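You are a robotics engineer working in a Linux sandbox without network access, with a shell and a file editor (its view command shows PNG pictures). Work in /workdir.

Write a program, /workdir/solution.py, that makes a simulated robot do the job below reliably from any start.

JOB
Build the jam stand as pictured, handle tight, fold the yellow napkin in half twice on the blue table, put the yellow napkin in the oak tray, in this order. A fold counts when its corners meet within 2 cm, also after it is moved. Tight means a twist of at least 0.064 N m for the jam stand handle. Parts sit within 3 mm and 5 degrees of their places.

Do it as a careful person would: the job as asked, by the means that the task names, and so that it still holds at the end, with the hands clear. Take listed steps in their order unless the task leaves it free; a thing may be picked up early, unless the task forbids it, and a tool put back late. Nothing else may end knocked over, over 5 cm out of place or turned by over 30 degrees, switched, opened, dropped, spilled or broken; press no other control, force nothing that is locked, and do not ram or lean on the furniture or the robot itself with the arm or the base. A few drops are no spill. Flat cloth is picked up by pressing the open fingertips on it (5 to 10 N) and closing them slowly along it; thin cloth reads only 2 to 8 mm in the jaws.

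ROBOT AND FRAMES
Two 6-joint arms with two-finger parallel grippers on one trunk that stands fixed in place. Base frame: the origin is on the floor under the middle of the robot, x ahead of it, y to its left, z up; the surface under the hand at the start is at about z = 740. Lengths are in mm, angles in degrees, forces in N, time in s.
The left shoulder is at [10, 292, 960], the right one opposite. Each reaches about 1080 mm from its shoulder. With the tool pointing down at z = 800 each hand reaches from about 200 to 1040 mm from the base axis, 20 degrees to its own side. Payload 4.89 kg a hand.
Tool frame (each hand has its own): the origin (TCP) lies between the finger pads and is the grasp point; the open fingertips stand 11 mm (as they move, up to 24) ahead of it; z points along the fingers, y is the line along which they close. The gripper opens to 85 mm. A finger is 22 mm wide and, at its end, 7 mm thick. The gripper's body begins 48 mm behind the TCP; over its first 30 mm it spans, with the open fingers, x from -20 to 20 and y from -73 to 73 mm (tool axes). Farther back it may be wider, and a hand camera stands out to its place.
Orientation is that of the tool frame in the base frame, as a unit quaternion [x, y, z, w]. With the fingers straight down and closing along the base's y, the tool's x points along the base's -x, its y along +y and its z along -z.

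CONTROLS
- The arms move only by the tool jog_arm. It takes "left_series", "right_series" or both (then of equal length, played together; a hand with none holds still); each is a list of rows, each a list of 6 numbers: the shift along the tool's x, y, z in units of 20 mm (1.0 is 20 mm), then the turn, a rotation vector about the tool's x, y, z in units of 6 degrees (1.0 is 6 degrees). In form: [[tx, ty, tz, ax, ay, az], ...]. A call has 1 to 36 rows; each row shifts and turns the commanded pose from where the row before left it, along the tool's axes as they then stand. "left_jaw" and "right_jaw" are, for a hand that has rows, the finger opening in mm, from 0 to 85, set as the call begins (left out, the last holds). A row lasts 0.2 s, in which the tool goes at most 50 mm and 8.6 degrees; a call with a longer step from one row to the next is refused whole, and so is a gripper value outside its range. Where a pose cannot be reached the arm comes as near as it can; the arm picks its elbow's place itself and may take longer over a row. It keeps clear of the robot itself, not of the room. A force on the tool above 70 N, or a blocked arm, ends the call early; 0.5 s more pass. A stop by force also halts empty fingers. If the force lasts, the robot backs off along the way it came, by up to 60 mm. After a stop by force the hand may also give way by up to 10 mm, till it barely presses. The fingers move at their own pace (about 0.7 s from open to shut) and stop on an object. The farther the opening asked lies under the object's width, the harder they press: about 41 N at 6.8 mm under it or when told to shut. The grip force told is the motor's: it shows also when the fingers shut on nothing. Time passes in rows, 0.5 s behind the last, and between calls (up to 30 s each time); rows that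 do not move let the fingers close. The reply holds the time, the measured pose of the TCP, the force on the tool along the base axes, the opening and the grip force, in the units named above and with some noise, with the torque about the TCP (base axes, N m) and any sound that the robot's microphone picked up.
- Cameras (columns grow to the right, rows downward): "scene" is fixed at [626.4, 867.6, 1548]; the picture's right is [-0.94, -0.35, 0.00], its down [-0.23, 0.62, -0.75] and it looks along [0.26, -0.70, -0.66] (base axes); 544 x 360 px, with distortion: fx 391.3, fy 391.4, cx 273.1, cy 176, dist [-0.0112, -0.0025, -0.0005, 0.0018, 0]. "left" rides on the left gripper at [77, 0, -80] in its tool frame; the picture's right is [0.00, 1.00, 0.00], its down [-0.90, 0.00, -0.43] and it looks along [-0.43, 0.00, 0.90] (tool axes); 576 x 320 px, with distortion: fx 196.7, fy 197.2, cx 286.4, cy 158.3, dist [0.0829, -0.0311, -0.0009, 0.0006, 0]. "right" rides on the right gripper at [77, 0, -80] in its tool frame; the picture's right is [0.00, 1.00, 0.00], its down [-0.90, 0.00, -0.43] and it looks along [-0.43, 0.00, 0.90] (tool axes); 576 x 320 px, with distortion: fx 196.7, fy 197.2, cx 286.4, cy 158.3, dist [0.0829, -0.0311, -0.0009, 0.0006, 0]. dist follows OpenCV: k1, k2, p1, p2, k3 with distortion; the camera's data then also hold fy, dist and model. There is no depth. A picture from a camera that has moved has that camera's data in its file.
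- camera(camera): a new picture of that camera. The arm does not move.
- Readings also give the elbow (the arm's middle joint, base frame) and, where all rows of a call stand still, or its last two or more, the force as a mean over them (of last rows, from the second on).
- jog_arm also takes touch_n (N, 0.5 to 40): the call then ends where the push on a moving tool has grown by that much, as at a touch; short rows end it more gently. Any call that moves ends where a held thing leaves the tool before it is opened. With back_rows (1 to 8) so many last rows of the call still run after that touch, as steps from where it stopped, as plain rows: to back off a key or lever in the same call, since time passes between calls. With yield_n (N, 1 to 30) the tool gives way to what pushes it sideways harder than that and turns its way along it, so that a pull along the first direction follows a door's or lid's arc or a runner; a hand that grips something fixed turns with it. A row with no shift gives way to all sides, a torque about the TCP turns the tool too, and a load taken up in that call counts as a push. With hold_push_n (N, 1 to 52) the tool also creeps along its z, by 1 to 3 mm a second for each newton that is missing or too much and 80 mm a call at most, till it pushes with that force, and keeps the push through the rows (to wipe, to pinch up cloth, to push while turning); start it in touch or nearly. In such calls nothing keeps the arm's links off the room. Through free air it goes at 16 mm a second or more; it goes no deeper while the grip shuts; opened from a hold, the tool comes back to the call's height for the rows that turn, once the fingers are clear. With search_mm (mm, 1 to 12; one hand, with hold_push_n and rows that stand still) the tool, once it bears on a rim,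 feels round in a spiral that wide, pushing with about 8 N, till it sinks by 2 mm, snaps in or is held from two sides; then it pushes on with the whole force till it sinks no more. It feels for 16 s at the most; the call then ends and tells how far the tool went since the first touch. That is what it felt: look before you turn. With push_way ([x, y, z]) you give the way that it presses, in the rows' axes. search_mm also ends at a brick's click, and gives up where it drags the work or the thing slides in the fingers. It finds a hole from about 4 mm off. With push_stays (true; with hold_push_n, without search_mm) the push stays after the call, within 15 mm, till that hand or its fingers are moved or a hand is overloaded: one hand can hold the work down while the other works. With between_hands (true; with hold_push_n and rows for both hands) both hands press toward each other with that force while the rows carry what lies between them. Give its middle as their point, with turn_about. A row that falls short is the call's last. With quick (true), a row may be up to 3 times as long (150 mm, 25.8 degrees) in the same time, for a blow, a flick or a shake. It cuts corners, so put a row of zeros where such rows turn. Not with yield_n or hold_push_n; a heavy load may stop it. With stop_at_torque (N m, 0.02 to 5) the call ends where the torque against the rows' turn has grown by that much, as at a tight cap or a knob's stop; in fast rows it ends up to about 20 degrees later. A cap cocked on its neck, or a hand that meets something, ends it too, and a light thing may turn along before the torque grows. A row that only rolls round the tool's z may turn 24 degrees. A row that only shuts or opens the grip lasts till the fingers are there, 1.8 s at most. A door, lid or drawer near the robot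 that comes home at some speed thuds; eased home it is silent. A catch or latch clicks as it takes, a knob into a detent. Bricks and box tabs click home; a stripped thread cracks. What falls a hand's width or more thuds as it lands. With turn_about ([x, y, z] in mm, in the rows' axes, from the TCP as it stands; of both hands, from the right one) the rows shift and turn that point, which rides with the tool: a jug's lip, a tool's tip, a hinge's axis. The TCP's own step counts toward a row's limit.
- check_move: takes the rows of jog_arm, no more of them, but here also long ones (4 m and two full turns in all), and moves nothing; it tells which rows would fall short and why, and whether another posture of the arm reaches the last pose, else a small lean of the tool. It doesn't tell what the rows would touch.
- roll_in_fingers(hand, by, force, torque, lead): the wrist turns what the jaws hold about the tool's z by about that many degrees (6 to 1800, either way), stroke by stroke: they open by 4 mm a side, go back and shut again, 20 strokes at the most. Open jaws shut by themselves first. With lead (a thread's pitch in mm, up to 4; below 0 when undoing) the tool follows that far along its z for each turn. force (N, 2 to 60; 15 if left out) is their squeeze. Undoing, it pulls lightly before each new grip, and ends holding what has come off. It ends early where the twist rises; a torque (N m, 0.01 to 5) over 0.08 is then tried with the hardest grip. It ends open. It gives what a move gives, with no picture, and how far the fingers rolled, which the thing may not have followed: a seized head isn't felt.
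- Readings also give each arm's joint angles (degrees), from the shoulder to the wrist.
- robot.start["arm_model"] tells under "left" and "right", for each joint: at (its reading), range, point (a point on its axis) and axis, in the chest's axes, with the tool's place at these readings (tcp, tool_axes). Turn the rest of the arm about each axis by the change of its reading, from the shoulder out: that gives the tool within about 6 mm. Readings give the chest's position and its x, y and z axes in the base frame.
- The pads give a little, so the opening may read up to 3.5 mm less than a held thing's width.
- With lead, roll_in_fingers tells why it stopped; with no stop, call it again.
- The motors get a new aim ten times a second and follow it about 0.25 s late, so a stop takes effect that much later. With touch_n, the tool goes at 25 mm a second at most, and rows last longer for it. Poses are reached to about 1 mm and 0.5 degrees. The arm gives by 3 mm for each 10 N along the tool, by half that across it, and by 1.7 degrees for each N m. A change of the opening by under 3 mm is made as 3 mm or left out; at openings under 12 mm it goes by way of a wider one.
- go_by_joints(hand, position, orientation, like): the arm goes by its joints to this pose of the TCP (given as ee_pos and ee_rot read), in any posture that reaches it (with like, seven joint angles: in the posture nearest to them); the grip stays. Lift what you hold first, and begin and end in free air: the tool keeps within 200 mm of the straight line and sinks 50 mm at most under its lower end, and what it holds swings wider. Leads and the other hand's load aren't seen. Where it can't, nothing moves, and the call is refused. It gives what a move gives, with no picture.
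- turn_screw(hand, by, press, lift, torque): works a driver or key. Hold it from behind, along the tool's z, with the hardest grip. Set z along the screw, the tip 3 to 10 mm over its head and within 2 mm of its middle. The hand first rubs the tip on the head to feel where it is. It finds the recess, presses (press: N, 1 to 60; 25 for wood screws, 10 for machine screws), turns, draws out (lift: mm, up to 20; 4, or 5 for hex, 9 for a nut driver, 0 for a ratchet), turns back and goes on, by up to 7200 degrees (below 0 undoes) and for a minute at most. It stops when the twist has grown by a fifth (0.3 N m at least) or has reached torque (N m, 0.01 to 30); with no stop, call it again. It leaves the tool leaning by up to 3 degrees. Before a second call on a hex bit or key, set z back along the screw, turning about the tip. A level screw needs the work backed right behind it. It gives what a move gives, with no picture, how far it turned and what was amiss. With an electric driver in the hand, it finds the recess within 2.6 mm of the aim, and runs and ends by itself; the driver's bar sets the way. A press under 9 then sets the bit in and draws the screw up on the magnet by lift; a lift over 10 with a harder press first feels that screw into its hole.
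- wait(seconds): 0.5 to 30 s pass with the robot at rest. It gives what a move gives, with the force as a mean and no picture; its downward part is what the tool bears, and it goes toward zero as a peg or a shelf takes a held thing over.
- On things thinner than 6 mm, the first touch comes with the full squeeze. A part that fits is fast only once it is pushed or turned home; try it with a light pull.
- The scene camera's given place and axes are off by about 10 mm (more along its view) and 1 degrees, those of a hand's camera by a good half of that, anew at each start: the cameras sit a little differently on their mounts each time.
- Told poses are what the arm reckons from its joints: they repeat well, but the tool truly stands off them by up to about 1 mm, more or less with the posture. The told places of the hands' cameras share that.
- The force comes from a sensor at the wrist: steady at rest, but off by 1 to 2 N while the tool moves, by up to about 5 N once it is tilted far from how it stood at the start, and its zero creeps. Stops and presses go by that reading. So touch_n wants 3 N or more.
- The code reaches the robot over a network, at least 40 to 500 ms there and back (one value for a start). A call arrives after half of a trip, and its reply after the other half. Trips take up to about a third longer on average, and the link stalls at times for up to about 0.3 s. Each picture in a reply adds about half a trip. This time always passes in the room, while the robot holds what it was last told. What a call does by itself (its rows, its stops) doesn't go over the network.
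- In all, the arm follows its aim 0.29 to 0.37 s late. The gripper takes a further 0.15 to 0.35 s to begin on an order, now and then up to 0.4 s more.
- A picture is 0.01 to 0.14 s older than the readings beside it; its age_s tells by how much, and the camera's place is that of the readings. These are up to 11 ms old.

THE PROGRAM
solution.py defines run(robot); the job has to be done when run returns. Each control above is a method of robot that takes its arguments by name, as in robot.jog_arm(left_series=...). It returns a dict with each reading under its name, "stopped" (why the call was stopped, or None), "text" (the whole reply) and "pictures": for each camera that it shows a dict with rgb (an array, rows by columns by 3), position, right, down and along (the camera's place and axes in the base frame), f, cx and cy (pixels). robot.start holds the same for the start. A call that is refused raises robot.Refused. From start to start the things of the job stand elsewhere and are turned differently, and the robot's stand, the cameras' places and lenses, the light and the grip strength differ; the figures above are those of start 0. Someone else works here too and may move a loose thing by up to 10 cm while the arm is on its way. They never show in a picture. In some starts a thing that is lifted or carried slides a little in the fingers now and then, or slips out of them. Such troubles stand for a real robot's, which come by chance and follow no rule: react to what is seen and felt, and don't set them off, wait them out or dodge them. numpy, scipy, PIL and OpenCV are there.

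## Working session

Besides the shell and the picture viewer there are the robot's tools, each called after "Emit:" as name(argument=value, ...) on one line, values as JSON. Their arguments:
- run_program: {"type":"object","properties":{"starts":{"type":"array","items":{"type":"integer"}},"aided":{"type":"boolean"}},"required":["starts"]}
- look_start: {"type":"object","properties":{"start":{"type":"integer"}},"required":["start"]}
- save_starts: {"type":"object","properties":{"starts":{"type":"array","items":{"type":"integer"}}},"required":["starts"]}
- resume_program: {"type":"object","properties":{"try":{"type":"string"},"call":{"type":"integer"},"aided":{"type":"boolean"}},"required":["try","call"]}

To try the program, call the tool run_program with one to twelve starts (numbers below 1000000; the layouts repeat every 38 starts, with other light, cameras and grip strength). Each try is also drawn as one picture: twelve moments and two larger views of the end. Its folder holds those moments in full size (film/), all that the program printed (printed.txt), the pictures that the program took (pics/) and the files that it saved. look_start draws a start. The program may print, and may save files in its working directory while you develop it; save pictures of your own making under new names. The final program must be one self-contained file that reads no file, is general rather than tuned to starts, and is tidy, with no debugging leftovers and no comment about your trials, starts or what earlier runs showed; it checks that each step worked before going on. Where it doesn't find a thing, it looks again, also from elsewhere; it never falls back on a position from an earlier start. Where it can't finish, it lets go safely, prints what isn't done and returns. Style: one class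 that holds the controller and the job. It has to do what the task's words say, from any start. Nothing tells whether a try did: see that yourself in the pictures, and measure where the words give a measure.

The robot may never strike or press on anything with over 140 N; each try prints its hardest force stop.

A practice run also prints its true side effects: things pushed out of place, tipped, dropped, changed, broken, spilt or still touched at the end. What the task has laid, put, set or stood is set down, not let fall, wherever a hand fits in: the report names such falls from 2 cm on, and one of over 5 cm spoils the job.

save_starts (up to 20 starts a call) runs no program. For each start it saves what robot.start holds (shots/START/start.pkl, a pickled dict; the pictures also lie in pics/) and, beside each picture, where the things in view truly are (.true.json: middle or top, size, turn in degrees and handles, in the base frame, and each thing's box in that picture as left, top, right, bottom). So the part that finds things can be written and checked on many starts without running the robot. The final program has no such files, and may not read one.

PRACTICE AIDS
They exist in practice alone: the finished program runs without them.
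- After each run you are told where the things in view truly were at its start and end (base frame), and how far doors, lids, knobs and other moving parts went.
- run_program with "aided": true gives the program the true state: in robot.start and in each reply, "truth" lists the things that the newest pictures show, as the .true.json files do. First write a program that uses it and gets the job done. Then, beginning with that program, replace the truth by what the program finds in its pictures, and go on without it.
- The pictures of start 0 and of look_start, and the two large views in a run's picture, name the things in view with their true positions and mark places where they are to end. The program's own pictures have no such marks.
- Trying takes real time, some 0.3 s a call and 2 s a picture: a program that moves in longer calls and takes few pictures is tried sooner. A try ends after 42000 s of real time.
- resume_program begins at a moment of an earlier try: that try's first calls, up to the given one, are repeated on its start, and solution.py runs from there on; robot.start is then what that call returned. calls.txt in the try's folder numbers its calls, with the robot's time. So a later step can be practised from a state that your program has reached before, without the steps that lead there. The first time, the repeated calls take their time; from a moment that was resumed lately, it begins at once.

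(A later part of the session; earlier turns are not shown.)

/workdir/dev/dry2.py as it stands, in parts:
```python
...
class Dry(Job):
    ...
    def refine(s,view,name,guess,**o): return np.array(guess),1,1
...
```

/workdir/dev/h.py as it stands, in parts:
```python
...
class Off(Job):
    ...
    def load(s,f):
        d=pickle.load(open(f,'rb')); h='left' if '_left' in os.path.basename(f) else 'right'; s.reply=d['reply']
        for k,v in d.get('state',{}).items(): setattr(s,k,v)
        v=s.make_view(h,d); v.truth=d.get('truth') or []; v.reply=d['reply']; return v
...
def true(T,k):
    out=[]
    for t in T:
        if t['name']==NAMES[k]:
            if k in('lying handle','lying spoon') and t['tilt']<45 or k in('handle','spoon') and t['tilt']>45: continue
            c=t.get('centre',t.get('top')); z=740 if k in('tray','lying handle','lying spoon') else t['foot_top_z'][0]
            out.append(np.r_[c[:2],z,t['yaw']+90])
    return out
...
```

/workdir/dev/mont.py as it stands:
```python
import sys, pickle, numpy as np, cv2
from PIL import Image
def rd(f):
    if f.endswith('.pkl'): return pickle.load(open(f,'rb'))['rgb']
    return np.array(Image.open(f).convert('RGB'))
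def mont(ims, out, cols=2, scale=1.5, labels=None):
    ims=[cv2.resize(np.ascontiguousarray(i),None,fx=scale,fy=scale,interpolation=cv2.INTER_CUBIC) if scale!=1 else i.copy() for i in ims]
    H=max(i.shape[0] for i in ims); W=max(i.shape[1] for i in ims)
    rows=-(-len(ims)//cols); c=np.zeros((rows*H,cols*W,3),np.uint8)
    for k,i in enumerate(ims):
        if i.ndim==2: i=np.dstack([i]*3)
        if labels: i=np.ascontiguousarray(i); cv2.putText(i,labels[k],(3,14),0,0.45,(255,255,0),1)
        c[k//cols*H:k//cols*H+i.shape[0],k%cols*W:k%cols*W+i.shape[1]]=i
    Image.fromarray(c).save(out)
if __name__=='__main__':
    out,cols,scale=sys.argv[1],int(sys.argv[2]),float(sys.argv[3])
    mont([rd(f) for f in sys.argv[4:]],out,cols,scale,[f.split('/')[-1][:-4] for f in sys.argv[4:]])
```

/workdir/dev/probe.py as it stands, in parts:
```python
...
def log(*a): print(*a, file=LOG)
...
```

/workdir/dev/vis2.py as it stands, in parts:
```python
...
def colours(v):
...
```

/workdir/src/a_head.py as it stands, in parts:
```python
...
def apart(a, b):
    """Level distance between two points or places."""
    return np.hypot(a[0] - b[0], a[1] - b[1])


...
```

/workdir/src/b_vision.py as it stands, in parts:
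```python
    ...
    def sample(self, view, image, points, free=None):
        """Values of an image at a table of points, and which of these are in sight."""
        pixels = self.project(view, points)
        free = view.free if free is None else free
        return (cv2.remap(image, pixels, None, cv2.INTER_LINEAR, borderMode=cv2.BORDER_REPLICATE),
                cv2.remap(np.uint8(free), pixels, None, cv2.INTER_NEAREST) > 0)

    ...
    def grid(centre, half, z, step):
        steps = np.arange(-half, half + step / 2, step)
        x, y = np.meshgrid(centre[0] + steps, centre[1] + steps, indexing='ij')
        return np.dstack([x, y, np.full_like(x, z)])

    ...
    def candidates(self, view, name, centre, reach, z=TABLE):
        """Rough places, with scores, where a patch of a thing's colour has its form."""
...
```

Emit:
run_program(starts=[0,1,2,3,4,5,6,7,8,9,11,14], aided=true)

```text
start 0: the program ran to its end; ended at 64 s after 25 calls; force stops 0; side effects: none; picture: runs/020_start0/film.png
truly, at the start (base frame, mm): jam stand base middle [686.0, -294.0, 755.0], turned -94.0 degrees; marmalade pot middle [827.0, -198.0, 770.0], turned -97.0 degrees; jam pot lid middle [920.0, -272.0, 754.0], turned -82.0 degrees; raspberry jam pot middle [796.0, -308.0, 770.0], turned -99.0 degrees; jam pot lid middle [918.0, -349.0, 754.0], turned -91.0 degrees; jam spoon middle [822.0, -463.0, 804.0], turned -94.0 degrees; jam spoon middle [874.0, -467.0, 804.0], turned -94.0 degrees; jam stand handle middle [1033.0, -222.0, 751.0], turned -166.0 degrees; yellow napkin middle [835.0, 25.0, 741.0], its own corners [[637.0, 177.0, 741.0], [679.0, -172.0, 741.0], [1034.0, -129.0, 741.0], [991.0, 221.0, 741.0]], 99% lying open; blue table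 top [960.0, 20.0, 740.0], turned -90.0 degrees; napkin tray top [903.0, 428.0, 745.0], turned -87.0 degrees; spoon block middle [848.0, -465.0, 751.0], turned -94.0 degrees
truly, at the end (base frame, mm): jam stand base middle [686.0, -294.0, 755.0], turned -94.0 degrees; marmalade pot middle [827.0, -198.0, 770.0], turned -97.0 degrees; jam pot lid middle [920.0, -272.0, 754.0], turned -82.0 degrees; raspberry jam pot middle [796.0, -308.0, 770.0], turned -99.0 degrees; jam pot lid middle [918.0, -349.0, 754.0], turned -91.0 degrees; jam spoon middle [822.0, -463.0, 804.0], turned -94.0 degrees; jam spoon middle [874.0, -467.0, 804.0], turned -94.0 degrees; jam stand handle middle [1033.0, -222.0, 751.0], turned -166.0 degrees; yellow napkin middle [837.0, 28.0, 741.0], its own corners [[650.0, 188.0, 741.0], [688.0, -166.0, 741.0], [1020.0, -135.0, 741.0], [990.0, 220.0, 741.0]], 95% lying open; blue table top [960.0, 20.0, 740.0], turned -90.0 degrees; napkin tray top [903.0, 428.0, 745.0], turned -87.0 degrees; spoon block middle [848.0, -465.0, 751.0], turned -94.0 degrees
ine 1004, in fold_again
    self.take_at_edge(start, level, 0.8)
    ~~~~~~~~~~~~~~~~~^^^^^^^^^^^^^^^^^^^
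  File "solution.py", line 959, in take_at_edge
    raise self.Hitch('the corners of the napkin are not all in the jaws')
<run_path>.Job.Hitch: the corners of the napkin are not all in the jaws

start 1: the program ran to its end; ended at 62 s after 23 calls; force stops 0; side effects: none; picture: runs/020_start1/film.png
truly, at the start (base frame, mm): jam stand base middle [704.0, -285.0, 755.0], turned -93.0 degrees; marmalade pot middle [822.0, -205.0, 770.0], turned -96.0 degrees; jam pot lid middle [928.0, -221.0, 754.0], turned -99.0 degrees; raspberry jam pot middle [800.0, -281.0, 770.0], turned -88.0 degrees; jam pot lid middle [888.0, -361.0, 754.0], turned -81.0 degrees; jam spoon middle [851.0, -464.0, 804.0], turned -98.0 degrees; jam spoon middle [903.0, -471.0, 804.0], turned -98.0 degrees; jam stand handle middle [1040.0, -272.0, 751.0], turned -144.0 degrees; yellow napkin middle [835.0, 25.0, 741.0], its own corners [[637.0, 177.0, 741.0], [679.0, -172.0, 741.0], [1034.0, -129.0, 741.0], [991.0, 221.0, 741.0]], 99% lying open; blue table top [960.0, 20.0, 740.0], turned -90.0 degrees; napkin tray top [812.0, 425.0, 745.0], turned -91.0 degrees
truly, at the end (base frame, mm): jam stand base middle [704.0, -285.0, 755.0], turned -93.0 degrees; marmalade pot middle [822.0, -205.0, 770.0], turned -96.0 degrees; jam pot lid middle [928.0, -221.0, 754.0], turned -99.0 degrees; raspberry jam pot middle [800.0, -281.0, 770.0], turned -88.0 degrees; jam pot lid middle [888.0, -361.0, 754.0], turned -81.0 degrees; jam spoon middle [851.0, -464.0, 804.0], turned -98.0 degrees; jam spoon middle [903.0, -471.0, 804.0], turned -98.0 degrees; jam stand handle middle [1040.0, -272.0, 751.0], turned -144.0 degrees; yellow napkin middle [661.0, 163.0, 748.0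], its own corners [[604.0, 290.0, 741.0], [570.0, 69.0, 715.0], [832.0, 129.0, 741.0], [598.0, 249.0, 743.0]], 36% lying open; blue table top [960.0, 20.0, 740.0], turned -90.0 degrees; napkin tray top [812.0, 425.0, 745.0], turned -91.0 degrees; oak tray middle [812.0, 425.0, 757.0], turned -91.0 degrees

start 2: the program ran to its end; ended at 18 s after 7 calls; force stops 0; side effects: tea napkin is still touched; picture: runs/020_start2/film.png
truly, at the start (base frame, mm): jam stand base middle [679.0, -274.0, 755.0], turned -85.0 degrees; marmalade pot middle [789.0, -224.0, 770.0], turned -117.0 degrees; jam pot lid middle [887.0, -236.0, 754.0], turned -77.0 degrees; raspberry jam pot middle [793.0, -317.0, 770.0], turned -100.0 degrees; jam pot lid middle [891.0, -385.0, 754.0], turned -96.0 degrees; jam spoon middle [757.0, -424.0, 804.0], turned -90.0 degrees; jam spoon middle [809.0, -424.0, 804.0], turned -90.0 degrees; jam stand handle middle [1080.0, -227.0, 751.0], turned -142.0 degrees; yellow napkin middle [835.0, 25.0, 741.0], its own corners [[637.0, 177.0, 741.0], [679.0, -172.0, 741.0], [1034.0, -129.0, 741.0], [991.0, 221.0, 741.0]], 99% lying open; blue table top [960.0, 20.0, 740.0], turned -90.0 degrees; napkin tray top [921.0, 396.0, 745.0], turned -102.0 degrees; oak tray middle [921.0, 396.0, 757.0], turned -102.0 degrees; spoon block middle [783.0, -424.0, 751.0], turned -90.0 degrees
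truly, at the end (base frame, mm): jam stand base middle [679.0, -274.0, 755.0], turned -85.0 degrees; marmalade pot middle [789.0, -224.0, 770.0], turned -117.0 degrees; jam pot lid middle [887.0, -236.0, 754.0], turned -77.0 degrees; raspberry jam pot middle [793.0, -317.0, 770.0], turned -100.0 degrees; jam pot lid middle [891.0, -385.0, 754.0], turned -96.0 degrees; jam spoon middle [757.0, -424.0, 804.0], turned -90.0 degrees; jam spoon middle [809.0, -424.0, 804.0], turned -90.0 degrees; jam stand handle middle [1080.0, -227.0, 751.0], turned -142.0 degrees; yellow napkin middle [837.0, 23.0, 742.0], its own corners [[647.0, 180.0, 741.0], [701.0, -174.0, 741.0], [1012.0, -144.0, 741.0], [990.0, 214.0, 741.0]], 93% lying open; napkin tray top [921.0, 396.0, 745.0], turned -102.0 degrees; oak tray middle [921.0, 396.0, 757.0], turned -102.0 degrees; spoon block middle [783.0, -424.0, 751.0], turned -90.0 degrees; leaflet middle [1196.0, 99.0, 873.0], turned -91.0 degrees; milk jug middle [1230.0, -380.0, 790.0], turned -70.0 degrees
n ways}, jaw, **options):
       ~~~~~~~~^^^^^^^^^^^^^^^^^^^^^^^^^^^^^^^^^^^^^^^^^^^^^^^^^^^^^^^^^^^^^^^^^^^
  File "solution.py", line 428, in jog
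    raise self.Hitch(stop)
<run_path>.Job.Hitch: stopped in row 3 (left hand): the held thing left the tool; the commanded pose is now the measured one

start 3: the program ran to its end; ended at 60 s after 23 calls; force stops 0; side effects: none; picture: runs/020_start3/film.png
truly, at the start (base frame, mm): jam stand base middle [684.0, -273.0, 755.0], turned -89.0 degrees; marmalade pot middle [793.0, -251.0, 770.0], turned -86.0 degrees; jam pot lid middle [913.0, -189.0, 754.0], turned -73.0 degrees; raspberry jam pot middle [804.0, -328.0, 770.0], turned -84.0 degrees; jam pot lid middle [835.0, -411.0, 754.0], turned -102.0 degrees; jam spoon middle [703.0, -433.0, 804.0], turned -91.0 degrees; jam spoon middle [755.0, -433.0, 804.0], turned -91.0 degrees; jam stand handle middle [1019.0, -276.0, 751.0], turned 164.0 degrees; yellow napkin middle [835.0, 25.0, 741.0], its own corners [[637.0, 177.0, 741.0], [679.0, -172.0, 741.0], [1034.0, -129.0, 741.0], [991.0, 221.0, 741.0]], 99% lying open; blue table top [960.0, 20.0, 740.0], turned -90.0 degrees; napkin tray top [939.0, 374.0, 745.0], turned -91.0 degrees; spoon block middle [729.0, -433.0, 751.0], turned -91.0 degrees; oak tray middle [939.0, 374.0, 757.0], turned -91.0 degrees
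truly, at the end (base frame, mm): jam stand base middle [684.0, -273.0, 755.0], turned -89.0 degrees; marmalade pot middle [793.0, -251.0, 770.0], turned -86.0 degrees; jam pot lid middle [913.0, -189.0, 754.0], turned -73.0 degrees; raspberry jam pot middle [804.0, -328.0, 770.0], turned -84.0 degrees; jam pot lid middle [835.0, -411.0, 754.0], turned -102.0 degrees; jam spoon middle [703.0, -433.0, 804.0], turned -91.0 degrees; jam spoon middle [755.0, -433.0, 804.0], turned -91.0 degrees; jam stand handle middle [1019.0, -276.0, 751.0], turned 164.0 degrees; yellow napkin middle [686.0, 134.0, 745.0], its own corners [[595.0, 229.0, 740.0], [628.0, 164.0, 767.0], [595.0, 161.0, 752.0], [605.0, 220.0, 741.0]], 26% lying open; blue table top [960.0, 20.0, 740.0], turned -90.0 degrees; napkin tray top [939.0, 374.0, 745.0], turned -91.0 degrees; oak tray middle [939.0, 374.0, 757.0], turned -91.0 degrees

start 4: the program ran to its end; ended at 64 s after 23 calls; force stops 0; side effects: none; picture: runs/020_start4/film.png
truly, at the start (base frame, mm): jam stand base middle [682.0, -297.0, 755.0], turned -92.0 degrees; marmalade pot middle [806.0, -239.0, 770.0], turned -96.0 degrees; jam pot lid middle [882.0, -289.0, 754.0], turned -87.0 degrees; raspberry jam pot middle [808.0, -329.0, 770.0], turned -89.0 degrees; jam pot lid middle [963.0, -352.0, 754.0], turned -106.0 degrees; jam spoon middle [852.0, -455.0, 804.0], turned -90.0 degrees; jam spoon middle [904.0, -455.0, 804.0], turned -90.0 degrees; jam stand handle middle [955.0, -234.0, 751.0], turned -169.0 degrees; yellow napkin middle [835.0, 25.0, 741.0], its own corners [[637.0, 177.0, 741.0], [679.0, -172.0, 741.0], [1034.0, -129.0, 741.0], [991.0, 221.0, 741.0]], 99% lying open;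 blue table top [960.0, 20.0, 740.0], turned -90.0 degrees; napkin tray top [763.0, 411.0, 745.0], turned -86.0 degrees; spoon block middle [878.0, -455.0, 751.0], turned -90.0 degrees; oak tray middle [763.0, 411.0, 757.0], turned -86.0 degrees
truly, at the end (base frame, mm): jam stand base middle [682.0, -297.0, 755.0], turned -92.0 degrees; marmalade pot middle [806.0, -239.0, 770.0], turned -96.0 degrees; jam pot lid middle [882.0, -289.0, 754.0], turned -87.0 degrees; raspberry jam pot middle [808.0, -329.0, 770.0], turned -89.0 degrees; jam pot lid middle [963.0, -352.0, 754.0], turned -106.0 degrees; jam spoon middle [852.0, -455.0, 804.0], turned -90.0 degrees; jam spoon middle [904.0, -455.0, 804.0], turned -90.0 degrees; jam stand handle middle [955.0, -234.0, 751.0], turned -169.0 degrees; yellow napkin middle [666.0, 118.0, 742.0], its own corners [[582.0, 206.0, 736.0], [582.0, 203.0, 737.0], [581.0, 204.0, 738.0], [582.0, 203.0, 735.0]], 25% lying open; blue table top [960.0, 20.0, 740.0], turned -90.0 degrees; napkin tray top [763.0, 411.0, 745.0], turned -86.0 degrees; oak tray middle [763.0, 411.0, 757.0], turned -86.0 degrees; leaflet middle [1151.0, 104.0, 873.0], turned -90.0 degrees

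start 5: the program ran to its end; ended at 70 s after 23 calls; force stops 0; side effects: none; picture: runs/020_start5/film.png
truly, at the start (base frame, mm): jam stand base middle [687.0, -299.0, 755.0], turned -86.0 degrees; marmalade pot middle [802.0, -210.0, 770.0], turned -85.0 degrees; jam pot lid middle [884.0, -252.0, 754.0], turned -100.0 degrees; raspberry jam pot middle [806.0, -311.0, 770.0], turned -87.0 degrees; jam pot lid middle [926.0, -402.0, 754.0], turned -114.0 degrees; jam spoon middle [739.0, -436.0, 804.0], turned -93.0 degrees; jam spoon middle [790.0, -438.0, 804.0], turned -93.0 degrees; jam stand handle middle [1002.0, -214.0, 751.0], turned -139.0 degrees; yellow napkin middle [835.0, 25.0, 741.0], its own corners [[637.0, 177.0, 741.0], [679.0, -172.0, 741.0], [1034.0, -129.0, 741.0], [991.0, 221.0, 741.0]], 99% lying open; blue table top [960.0, 20.0, 740.0], turned -90.0 degrees; napkin tray top [890.0, 406.0, 745.0], turned -66.0 degrees; spoon block middle [765.0, -437.0, 751.0], turned -93.0 degrees
truly, at the end (base frame, mm): jam stand base middle [687.0, -299.0, 755.0], turned -86.0 degrees; marmalade pot middle [802.0, -210.0, 770.0], turned -85.0 degrees; jam pot lid middle [884.0, -252.0, 754.0], turned -100.0 degrees; raspberry jam pot middle [806.0, -311.0, 770.0], turned -87.0 degrees; jam pot lid middle [926.0, -402.0, 754.0], turned -114.0 degrees; jam spoon middle [739.0, -436.0, 804.0], turned -93.0 degrees; jam spoon middle [790.0, -438.0, 804.0], turned -93.0 degrees; jam stand handle middle [1002.0, -214.0, 751.0], turned -139.0 degrees; yellow napkin middle [664.0, 119.0, 742.0], its own corners [[582.0, 208.0, 735.0], [578.0, 201.0, 735.0], [578.0, 202.0, 736.0], [582.0, 206.0, 734.0]], 27% lying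 open; blue table top [960.0, 20.0, 740.0], turned -90.0 degrees; napkin tray top [890.0, 406.0, 745.0], turned -66.0 degrees; oak tray middle [890.0, 406.0, 757.0], turned -66.0 degrees

start 6: the program ran to its end; ended at 65 s after 23 calls; force stops 0; side effects: none; picture: runs/020_start6/film.png
truly, at the start (base frame, mm): jam stand base middle [672.0, -300.0, 755.0], turned -87.0 degrees; marmalade pot middle [865.0, -198.0, 770.0], turned -96.0 degrees; jam pot lid middle [889.0, -283.0, 754.0], turned -86.0 degrees; raspberry jam pot middle [804.0, -333.0, 770.0], turned -88.0 degrees; jam pot lid middle [920.0, -392.0, 754.0], turned -95.0 degrees; jam spoon middle [791.0, -435.0, 804.0], turned -95.0 degrees; jam spoon middle [843.0, -440.0, 804.0], turned -95.0 degrees; jam stand handle middle [978.0, -275.0, 751.0], turned -163.0 degrees; yellow napkin middle [835.0, 25.0, 741.0], its own corners [[637.0, 177.0, 741.0], [679.0, -172.0, 741.0], [1034.0, -129.0, 741.0], [991.0, 221.0, 741.0]], 99% lying open; blue table top [960.0, 20.0, 740.0], turned -90.0 degrees; napkin tray top [904.0, 417.0, 745.0], turned -74.0 degrees; spoon block middle [817.0, -438.0, 751.0], turned -95.0 degrees
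truly, at the end (base frame, mm): jam stand base middle [672.0, -300.0, 755.0], turned -87.0 degrees; marmalade pot middle [865.0, -198.0, 770.0], turned -96.0 degrees; jam pot lid middle [889.0, -283.0, 754.0], turned -86.0 degrees; raspberry jam pot middle [804.0, -333.0, 770.0], turned -88.0 degrees; jam pot lid middle [920.0, -392.0, 754.0], turned -95.0 degrees; jam spoon middle [791.0, -435.0, 804.0], turned -95.0 degrees; jam spoon middle [843.0, -440.0, 804.0], turned -95.0 degrees; jam stand handle middle [978.0, -275.0, 751.0], turned -163.0 degrees; yellow napkin middle [668.0, 124.0, 744.0], its own corners [[580.0, 203.0, 736.0], [585.0, 197.0, 747.0], [580.0, 205.0, 746.0], [579.0, 201.0, 736.0]], 25% lying open; blue table top [960.0, 20.0, 740.0], turned -90.0 degrees; napkin tray top [904.0, 417.0, 745.0], turned -74.0 degrees; oak tray middle [904.0, 417.0, 757.0], turned -74.0 degrees

start 7: the program ran to its end; ended at 59 s after 23 calls; force stops 0; side effects: none; picture: runs/020_start7/film.png
truly, at the start (base frame, mm): jam stand base middle [695.0, -276.0, 755.0], turned -92.0 degrees; marmalade pot middle [866.0, -183.0, 770.0], turned -91.0 degrees; jam pot lid middle [887.0, -259.0, 754.0], turned -92.0 degrees; raspberry jam pot middle [802.0, -283.0, 770.0], turned -86.0 degrees; jam pot lid middle [903.0, -359.0, 754.0], turned -64.0 degrees; jam spoon middle [720.0, -414.0, 804.0], turned -99.0 degrees; jam spoon middle [771.0, -422.0, 804.0], turned -99.0 degrees; jam stand handle middle [1006.0, -234.0, 751.0], turned 177.0 degrees; yellow napkin middle [835.0, 25.0, 741.0], its own corners [[637.0, 177.0, 741.0], [679.0, -172.0, 741.0], [1034.0, -129.0, 741.0], [991.0, 221.0, 741.0]], 99% lying open; blue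 table top [960.0, 20.0, 740.0], turned -90.0 degrees; napkin tray top [881.0, 395.0, 745.0], turned -89.0 degrees; spoon block middle [745.0, -418.0, 751.0], turned -99.0 degrees
truly, at the end (base frame, mm): jam stand base middle [695.0, -276.0, 755.0], turned -92.0 degrees; marmalade pot middle [866.0, -183.0, 770.0], turned -91.0 degrees; jam pot lid middle [887.0, -259.0, 754.0], turned -92.0 degrees; raspberry jam pot middle [802.0, -283.0, 770.0], turned -86.0 degrees; jam pot lid middle [903.0, -359.0, 754.0], turned -64.0 degrees; jam spoon middle [720.0, -414.0, 804.0], turned -99.0 degrees; jam spoon middle [771.0, -422.0, 804.0], turned -99.0 degrees; jam stand handle middle [1006.0, -234.0, 751.0], turned 177.0 degrees; yellow napkin middle [664.0, 120.0, 742.0], its own corners [[582.0, 210.0, 735.0], [579.0, 202.0, 735.0], [579.0, 203.0, 736.0], [582.0, 207.0, 734.0]], 26% lying open; blue table top [960.0, 20.0, 740.0], turned -90.0 degrees; napkin tray top [881.0, 395.0, 745.0], turned -89.0 degrees; oak tray middle [881.0, 395.0, 757.0], turned -89.0 degrees

start 8: the program ran to its end; ended at 67 s after 23 calls; force stops 0; side effects: none; picture: runs/020_start8/film.png
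truly, at the start (base frame, mm): jam stand base middle [673.0, -339.0, 755.0], turned -94.0 degrees; marmalade pot middle [803.0, -200.0, 770.0], turned -80.0 degrees; jam pot lid middle [854.0, -296.0, 754.0], turned -84.0 degrees; raspberry jam pot middle [774.0, -337.0, 770.0], turned -84.0 degrees; jam pot lid middle [942.0, -409.0, 754.0], turned -97.0 degrees; jam spoon middle [779.0, -446.0, 804.0], turned -89.0 degrees; jam spoon middle [831.0, -445.0, 804.0], turned -89.0 degrees; jam stand handle middle [963.0, -209.0, 751.0], turned 178.0 degrees; yellow napkin middle [835.0, 25.0, 741.0], its own corners [[637.0, 177.0, 741.0], [679.0, -172.0, 741.0], [1034.0, -129.0, 741.0], [991.0, 221.0, 741.0]], 99% lying open; blue table top [960.0, 20.0, 740.0], turned -90.0 degrees; napkin tray top [955.0, 385.0, 745.0], turned -91.0 degrees; spoon block middle [805.0, -446.0, 751.0], turned -89.0 degrees
truly, at the end (base frame, mm): jam stand base middle [673.0, -339.0, 755.0], turned -94.0 degrees; marmalade pot middle [803.0, -200.0, 770.0], turned -80.0 degrees; jam pot lid middle [854.0, -296.0, 754.0], turned -84.0 degrees; raspberry jam pot middle [774.0, -337.0, 770.0], turned -84.0 degrees; jam pot lid middle [942.0, -409.0, 754.0], turned -97.0 degrees; jam spoon middle [779.0, -446.0, 804.0], turned -89.0 degrees; jam spoon middle [831.0, -445.0, 804.0], turned -89.0 degrees; jam stand handle middle [963.0, -209.0, 751.0], turned 178.0 degrees; yellow napkin middle [669.0, 134.0, 744.0], its own corners [[580.0, 197.0, 703.0], [638.0, 206.0, 764.0], [618.0, 222.0, 750.0], [586.0, 198.0, 731.0]], 24% lying open; blue table top [960.0, 20.0, 740.0], turned -90.0 degrees; napkin tray top [955.0, 385.0, 745.0], turned -91.0 degrees; oak tray middle [955.0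, 385.0, 757.0], turned -91.0 degrees

start 9: the program ran to its end; ended at 63 s after 23 calls; force stops 0; side effects: none; picture: runs/020_start9/film.png
truly, at the start (base frame, mm): jam stand base middle [688.0, -317.0, 755.0], turned -90.0 degrees; marmalade pot middle [800.0, -236.0, 770.0], turned -76.0 degrees; jam pot lid middle [909.0, -254.0, 754.0], turned -107.0 degrees; raspberry jam pot middle [785.0, -315.0, 770.0], turned -88.0 degrees; jam pot lid middle [960.0, -398.0, 754.0], turned -76.0 degrees; jam spoon middle [840.0, -456.0, 804.0], turned -66.0 degrees; jam spoon middle [887.0, -434.0, 804.0], turned -66.0 degrees; jam stand handle middle [999.0, -230.0, 751.0], turned 164.0 degrees; yellow napkin middle [835.0, 25.0, 741.0], its own corners [[637.0, 177.0, 741.0], [679.0, -172.0, 741.0], [1034.0, -129.0, 741.0], [991.0, 221.0, 741.0]], 99% lying open; blue table top [960.0, 20.0, 740.0], turned -90.0 degrees; napkin tray top [879.0, 431.0, 745.0], turned -68.0 degrees; oak tray middle [879.0, 431.0, 757.0], turned -68.0 degrees
truly, at the end (base frame, mm): jam stand base middle [688.0, -317.0, 755.0], turned -90.0 degrees; marmalade pot middle [800.0, -236.0, 770.0], turned -76.0 degrees; jam pot lid middle [909.0, -254.0, 754.0], turned -107.0 degrees; raspberry jam pot middle [785.0, -315.0, 770.0], turned -88.0 degrees; jam pot lid middle [960.0, -398.0, 754.0], turned -76.0 degrees; jam spoon middle [840.0, -456.0, 804.0], turned -66.0 degrees; jam spoon middle [887.0, -434.0, 804.0], turned -66.0 degrees; jam stand handle middle [999.0, -230.0, 751.0], turned 164.0 degrees; yellow napkin middle [663.0, 117.0, 743.0], its own corners [[575.0, 188.0, 703.0], [585.0, 199.0, 735.0], [583.0, 195.0, 739.0], [585.0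, 201.0, 731.0]], 25% lying open; blue table top [960.0, 20.0, 740.0], turned -90.0 degrees; napkin tray top [879.0, 431.0, 745.0], turned -68.0 degrees; oak tray middle [879.0, 431.0, 757.0], turned -68.0 degrees

start 11: the program ran to its end; ended at 65 s after 23 calls; force stops 0; side effects: none; picture: runs/020_start11/film.png
truly, at the start (base frame, mm): jam stand base middle [690.0, -272.0, 755.0], turned -93.0 degrees; marmalade pot middle [802.0, -249.0, 770.0], turned -91.0 degrees; jam pot lid middle [879.0, -261.0, 754.0], turned -98.0 degrees; raspberry jam pot middle [794.0, -324.0, 770.0], turned -94.0 degrees; jam pot lid middle [919.0, -349.0, 754.0], turned -99.0 degrees; jam spoon middle [717.0, -423.0, 804.0], turned -80.0 degrees; jam spoon middle [768.0, -414.0, 804.0], turned -80.0 degrees; jam stand handle middle [952.0, -220.0, 751.0], turned -175.0 degrees; yellow napkin middle [835.0, 25.0, 741.0], its own corners [[637.0, 177.0, 741.0], [679.0, -172.0, 741.0], [1034.0, -129.0, 741.0], [991.0, 221.0, 741.0]], 99% lying open; blue table top [960.0, 20.0, 740.0], turned -90.0 degrees; napkin tray top [847.0, 379.0, 745.0], turned -83.0 degrees; spoon block middle [743.0, -419.0, 751.0], turned -80.0 degrees; oak tray middle [847.0, 379.0, 757.0], turned -83.0 degrees
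truly, at the end (base frame, mm): jam stand base middle [690.0, -272.0, 755.0], turned -93.0 degrees; marmalade pot middle [802.0, -249.0, 770.0], turned -91.0 degrees; jam pot lid middle [879.0, -261.0, 754.0], turned -98.0 degrees; raspberry jam pot middle [794.0, -324.0, 770.0], turned -94.0 degrees; jam pot lid middle [919.0, -349.0, 754.0], turned -99.0 degrees; jam spoon middle [717.0, -423.0, 804.0], turned -80.0 degrees; jam spoon middle [768.0, -414.0, 804.0], turned -80.0 degrees; jam stand handle middle [952.0, -220.0, 751.0], turned -175.0 degrees; yellow napkin middle [681.0, 125.0, 745.0], its own corners [[588.0, 198.0, 741.0], [599.0, 209.0, 742.0], [589.0, 207.0, 741.0], [595.0, 197.0, 740.0]], 24% lying open; blue table top [960.0, 20.0, 740.0], turned -90.0 degrees; napkin tray top [847.0, 379.0, 745.0], turned -83.0 degrees; oak tray middle [847.0, 379.0, 757.0], turned -83.0 degrees

start 14: the program ran to its end; ended at 69 s after 23 calls; force stops 0; side effects: none; picture: runs/020_start14/film.png
truly, at the start (base frame, mm): jam stand base middle [679.0, -344.0, 755.0], turned -82.0 degrees; marmalade pot middle [793.0, -217.0, 770.0], turned -98.0 degrees; jam pot lid middle [948.0, -251.0, 754.0], turned -58.0 degrees; raspberry jam pot middle [788.0, -316.0, 770.0], turned -92.0 degrees; jam pot lid middle [950.0, -341.0, 754.0], turned -105.0 degrees; jam spoon middle [873.0, -445.0, 804.0], turned -107.0 degrees; jam spoon middle [922.0, -460.0, 804.0], turned -107.0 degrees; jam stand handle middle [1070.0, -228.0, 751.0], turned -163.0 degrees; yellow napkin middle [835.0, 25.0, 741.0], its own corners [[637.0, 177.0, 741.0], [679.0, -172.0, 741.0], [1034.0, -129.0, 741.0], [991.0, 221.0, 741.0]], 99% lying open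; blue table top [960.0, 20.0, 740.0], turned -90.0 degrees; napkin tray top [941.0, 431.0, 745.0], turned -82.0 degrees
truly, at the end (base frame, mm): jam stand base middle [679.0, -344.0, 755.0], turned -82.0 degrees; marmalade pot middle [793.0, -217.0, 770.0], turned -98.0 degrees; jam pot lid middle [948.0, -251.0, 754.0], turned -58.0 degrees; raspberry jam pot middle [788.0, -316.0, 770.0], turned -92.0 degrees; jam pot lid middle [950.0, -341.0, 754.0], turned -105.0 degrees; jam spoon middle [873.0, -445.0, 804.0], turned -107.0 degrees; jam spoon middle [922.0, -460.0, 804.0], turned -107.0 degrees; jam stand handle middle [1070.0, -228.0, 751.0], turned -163.0 degrees; yellow napkin middle [686.0, 142.0, 747.0], its own corners [[566.0, 174.0, 711.0], [666.0, 249.0, 741.0], [615.0, 221.0, 741.0], [581.0, 192.0, 734.0]], 25% lying open; blue table top [960.0, 20.0, 740.0], turned -90.0 degrees; napkin tray top [941.0, 431.0, 745.0], turned -82.0 degrees
```

```bash
cd /workdir; cat > dev/xs.sh <<'EOF'
for d in $(ls -d runs/$1_* | sort -t t -k3 -n); do echo "== ${d#*start} $(grep VAR $d/log.txt)  $(grep -E '^(5|6|9) [LR]' $d/log.txt | sed 's/.* w //' | tr -s ' \n' ' ' | cut -c1-90)"; grep NAP $d/log.txt | cut -c1-150; grep -E "fold_again \[" $d/log.txt | sed -n 2,3p | cut -c1-110; done
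EOF
bash dev/xs.sh 020
```

```text
== 0 VAR 30 9  0.0 20.1 0.0 23.5 0.0 20.0 0.0 22.8 24.9 0.2 
   NAP spread 491 AD 342 BC 333 [[650, 188, 741], [688, -166, 741], [1020, -135, 741], [990, 220, 741]] 752.0
13 L 42.9 take_at_edge<fold_again [594.3, -133.7, 761.5] F [-1.5, -0.3, -3.5] w 62.1 1.2  
14 L 44.9 take_at_edge<fold_again [577.8, -133.3, 751.2] F [0.9, 0.4, -2.3] w 0.0 32.9  
== 1 VAR 30 13  2.0 39.3 0.0 29.2 2.0 40.3 0.0 28.9 24.8 0.2 
   NAP spread 289 AD 33 BC 259 [[598, 233, 740], [677, -45, 741], [844, 153, 741], [590, 203, 750]] 786.0
   NAP spread 279 AD 41 BC 270 [[604, 290, 741], [570, 69, 715], [832, 129, 741], [598, 249, 743]] 781.0
13 L 38.6 take_at_edge<fold_again [594.1, 70.9, 760.6] F [-1.4, -0.9, 1.2] w 62.4 1.8  
14 L 40.6 take_at_edge<fold_again [578.3, 70.9, 752.4] F [2.0, -0.7, 4.2] w 1.6 39.5  
== 2 VAR 30 20  0.0 18.8 2.0 33.0 0.0 18.5 stopped in row 3 (left hand): the held thing left the tool; the
== 3 VAR 30 26  1.7 34.4 1.9 35.9 1.7 34.0 1.9 35.9 25.7 0.1 
   NAP spread 368 AD 13 BC 18 [[591, 216, 740], [583, -142, 742], [598, -152, 741], [600, 206, 741]] 760.0
   NAP spread 78 AD 13 BC 36 [[595, 229, 740], [628, 164, 767], [595, 161, 752], [605, 220, 741]] 777.0
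13 L 36.8 take_at_edge<fold_again [594.3, -130.3, 760.7] F [-1.9, -0.8, -1.6] w 62.9 0.6  
14 L 38.7 take_at_edge<fold_again [577.8, -129.7, 751.2] F [-0.6, -0.6, -0.6] w 1.9 39.7  
== 4 VAR 42 9  2.0 33.9 2.0 25.0 2.0 33.7 2.0 25.1 24.8 0.0 
   NAP spread 361 AD 3 BC 8 [[583, 206, 736], [583, -153, 739], [585, -155, 732], [583, 203, 735]] 762.0
   NAP spread 3 AD 3 BC 2 [[582, 206, 736], [582, 203, 737], [581, 204, 738], [582, 203, 735]] 757.0
13 L 39.4 take_at_edge<fold_again [593.8, -137.1, 761.1] F [-0.7, 0.0, -2.1] w 62.1 0.1  
14 L 41.5 take_at_edge<fold_again [577.9, -137.0, 751.6] F [1.2, 0.3, -0.1] w 2.0 34.0  
== 5 VAR 42 13  2.0 35.8 2.0 32.0 2.0 35.9 2.0 32.4 24.8 0.1 
   NAP spread 360 AD 2 BC 8 [[584, 206, 737], [582, -152, 739], [584, -154, 732], [583, 204, 736]] 762.0
   NAP spread 8 AD 2 BC 1 [[582, 208, 735], [578, 201, 735], [578, 202, 736], [582, 206, 734]] 756.0
13 L 42.9 take_at_edge<fold_again [594.0, -136.0, 762.4] F [-1.6, -0.9, 1.1] w 61.9 0.6  
14 L 45.2 take_at_edge<fold_again [578.4, -136.6, 751.6] F [1.0, 0.0, 3.0] w 2.0 35.3  
== 6 VAR 42 20  2.0 30.4 2.0 32.8 2.0 29.9 2.0 33.0 24.9 0.1 
   NAP spread 360 AD 2 BC 8 [[584, 204, 737], [584, -154, 740], [585, -156, 732], [583, 202, 736]] 763.0
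   NAP spread 13 AD 2 BC 9 [[580, 203, 736], [585, 197, 747], [580, 205, 746], [579, 201, 736]] 765.0
13 L 40.5 take_at_edge<fold_again [594.2, -138.4, 760.6] F [2.1, -1.6, -3.8] w 62.4 1.2  
14 L 42.6 take_at_edge<fold_again [578.5, -137.3, 751.9] F [5.2, -0.5, -1.8] w 2.0 33.0  
== 7 VAR 42 26  2.0 30.4 2.0 33.0 2.0 30.9 2.0 32.9 25.0 0.0 
   NAP spread 361 AD 3 BC 8 [[584, 206, 737], [582, -152, 739], [584, -155, 732], [584, 203, 736]] 762.0
   NAP spread 9 AD 3 BC 1 [[582, 210, 735], [579, 202, 735], [579, 203, 736], [582, 207, 734]] 757.0
13 L 36.6 take_at_edge<fold_again [593.9, -136.1, 760.0] F [-1.4, 0.4, -4.0] w 62.0 0.8  
14 L 38.5 take_at_edge<fold_again [578.6, -136.2, 752.0] F [2.6, 1.1, -1.2] w 2.0 42.1  
== 8 VAR 54 9  2.0 38.1 1.6 41.1 2.0 37.8 1.6 41.5 24.8 0.1 
   NAP spread 361 AD 29 BC 30 [[583, 204, 710], [581, -153, 713], [594, -156, 740], [592, 201, 737]] 761.0
   NAP spread 85 AD 29 BC 29 [[580, 197, 703], [638, 206, 764], [618, 222, 750], [586, 198, 731]] 774.0
13 L 42.3 take_at_edge<fold_again [592.8, -138.2, 762.2] F [-1.0, 2.0, 0.9] w 62.0 0.7  
14 L 45.0 take_at_edge<fold_again [577.4, -137.2, 751.0] F [-2.1, 2.5, 1.2] w 2.4 43.4  
== 9 VAR 54 13  1.9 26.8 6.5 32.2 1.9 26.4 1.9 14.1 24.7 0.0 
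   NAP spread 366 AD 32 BC 9 [[578, 194, 711], [590, -162, 741], [588, -153, 740], [591, 204, 738]] 762.0
   NAP spread 38 AD 32 BC 6 [[575, 188, 703], [585, 199, 735], [583, 195, 739], [585, 201, 731]] 763.0
13 L 39.2 take_at_edge<fold_again [594.0, -140.6, 761.6] F [1.6, -1.8, -0.8] w 61.9 0.5  
14 L 41.3 take_at_edge<fold_again [578.1, -140.2, 751.8] F [3.0, -0.5, -0.5] w 1.9 39.9  
== 11 VAR 54 20  4.3 6.7 8.4 16.3 2.0 33.9 2.0 33.5 25.2 0.1 
   NAP spread 360 AD 6 BC 3 [[593, 208, 741], [591, -150, 742], [593, -152, 741], [599, 206, 741]] 764.0
   NAP spread 16 AD 7 BC 10 [[588, 198, 741], [599, 209, 742], [589, 207, 741], [595, 197, 740]] 771.0
13 L 42.0 take_at_edge<fold_again [594.3, -133.7, 761.6] F [-0.9, 1.5, 0.4] w 62.1 0.0  
14 L 43.9 take_at_edge<fold_again [578.7, -134.0, 751.6] F [1.8, 2.8, 2.3] w 2.0 33.8  
== 14 VAR 54 26  2.0 12.4 2.0 15.9 2.0 12.2 2.0 15.3 25.4 0.1 
   NAP spread 365 AD 32 BC 8 [[576, 193, 713], [597, -162, 742], [594, -155, 741], [592, 203, 739]] 769.0
   NAP spread 129 AD 33 BC 58 [[566, 174, 711], [666, 249, 741], [615, 221, 741], [581, 192, 734]] 778.0
13 L 44.0 take_at_edge<fold_again [593.5, -142.0, 760.0] F [-1.6, -0.2, -6.4] w 62.8 2.6  
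14 L 46.0 take_at_edge<fold_again [578.3, -141.2, 753.0] F [1.6, -0.3, -3.8] w 2.0 44.5  
```

```bash
cd /workdir/dev; cat > v7.py <<'EOF'
from h import *
from mont import mont
ims=[];lab=[]
for f in sorted(glob.glob('/workdir/runs/019_*/p*find_tray*')):
    j=Off(); v=j.load(f); T=true(v.truth,'tray')
    if not T: continue
    t=T[0]
    logs = np.log(cv2.GaussianBlur(v.rgb, (0, 0), 0.7) + 8)
    tones = np.dstack([logs[..., 0] - logs[..., 2], logs[..., 0] - logs[..., 1], logs.mean(2)])-j.blue['left']
    c,seen=j.sample(v,tones,j.grid(t,80,745,10)); c=c[seen]
    print(f[-35:],t,'warm',np.percentile(c[:,0],[5,50,95]),'red-',np.percentile(c[:,1]-.435*c[:,0],[5,50,95]),j.blue['left'],j.refine(v,'tray',t)[1:],[(round(apart(g,t)),round(float(s),2)) for g,s in j.candidates(v,'tray',t,200)])
    if len(ims)<8 and ('45/' in f or '48/' in f): ims+=[v.rgb.astype(np.uint8),np.uint8(np.dstack([v.colours['oak'],v.colours['table'],v.colours['cloth']])*255)]
mont(ims,'/workdir/view/a.png',2,1.2)
EOF
python v7.py
```

```text
019_start40/p303_left_find_tray.pkl [921. 396. 740. -12.] warm [0.93 0.98 1.03] red- [0.02 0.04 0.05] [-0.12 -0.09  4.46] (np.float64(1.0), np.float64(1.0)) [(9, 0.85), (56, 0.44), (58, 0.43), (67, 0.42)]
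019_start41/p289_left_find_tray.pkl [939. 374. 740.  -1.] warm [0.99 1.02 1.04] red- [0.01 0.02 0.03] [-0.23 -0.16  5.04] (np.float64(0.98), np.float64(1.0)) [(13, 0.88), (49, 0.48), (65, 0.46), (59, 0.45)]
019_start44/p316_left_find_tray.pkl [904. 417. 740.  16.] warm [0.91 0.95 1.  ] red- [0.03 0.04 0.05] [-0.25 -0.18  4.92] (np.float64(1.0), np.float64(0.995)) [(13, 0.79), (48, 0.45), (63, 0.44), (65, 0.4)]
019_start45/p339_left_find_tray.pkl [881. 395. 740.   1.] warm [0.86 0.91 0.95] red- [0.03 0.04 0.04] [-0.25 -0.16  4.96] (np.float64(1.0), 0.0) [(4, 0.77), (62, 0.52), (58, 0.44), (65, 0.4)]
019_start45/p341_left_find_tray.pkl [881. 395. 740.   1.] warm [0.8  0.85 0.9 ] red- [0.04 0.05 0.05] [-0.25 -0.16  4.96] (np.float64(0.585), np.float64(0.28205128205128205)) [(5, 0.46), (58, 0.34)]
019_start45/p343_left_find_tray.pkl [881. 395. 740.   1.] warm [0.9  0.95 0.98] red- [0.03 0.03 0.04] [-0.25 -0.16  4.96] (np.float64(0.895), np.float64(0.5698324022346368)) [(4, 0.92), (58, 0.49), (60, 0.49), (62, 0.48)]
019_start45/p345_left_find_tray.pkl [881. 395. 740.   1.] warm [0.98 1.01 1.03] red- [0.02 0.03 0.03] [-0.25 -0.16  4.96] (np.float64(1.0), np.float64(0.025)) [(5, 0.95), (56, 0.5), (62, 0.48), (66, 0.48)]
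019_start47/p212_left_find_tray.pkl [879. 431. 740.  22.] warm [0.88 0.92 0.95] red- [0.03 0.04 0.04] [-0.32 -0.22  4.98] (np.float64(0.98), np.float64(1.0)) [(1, 0.8), (62, 0.47), (60, 0.43), (61, 0.43)]
019_start48/p320_left_find_tray.pkl [856. 398. 740. -16.] warm [0.93 0.98 1.02] red- [0.03 0.03 0.04] [-0.26 -0.16  4.84] (np.float64(0.9035532994923858), np.float64(1.0)) [(5, 0.88), (66, 0.49), (59, 0.48), (56, 0.45)]
```

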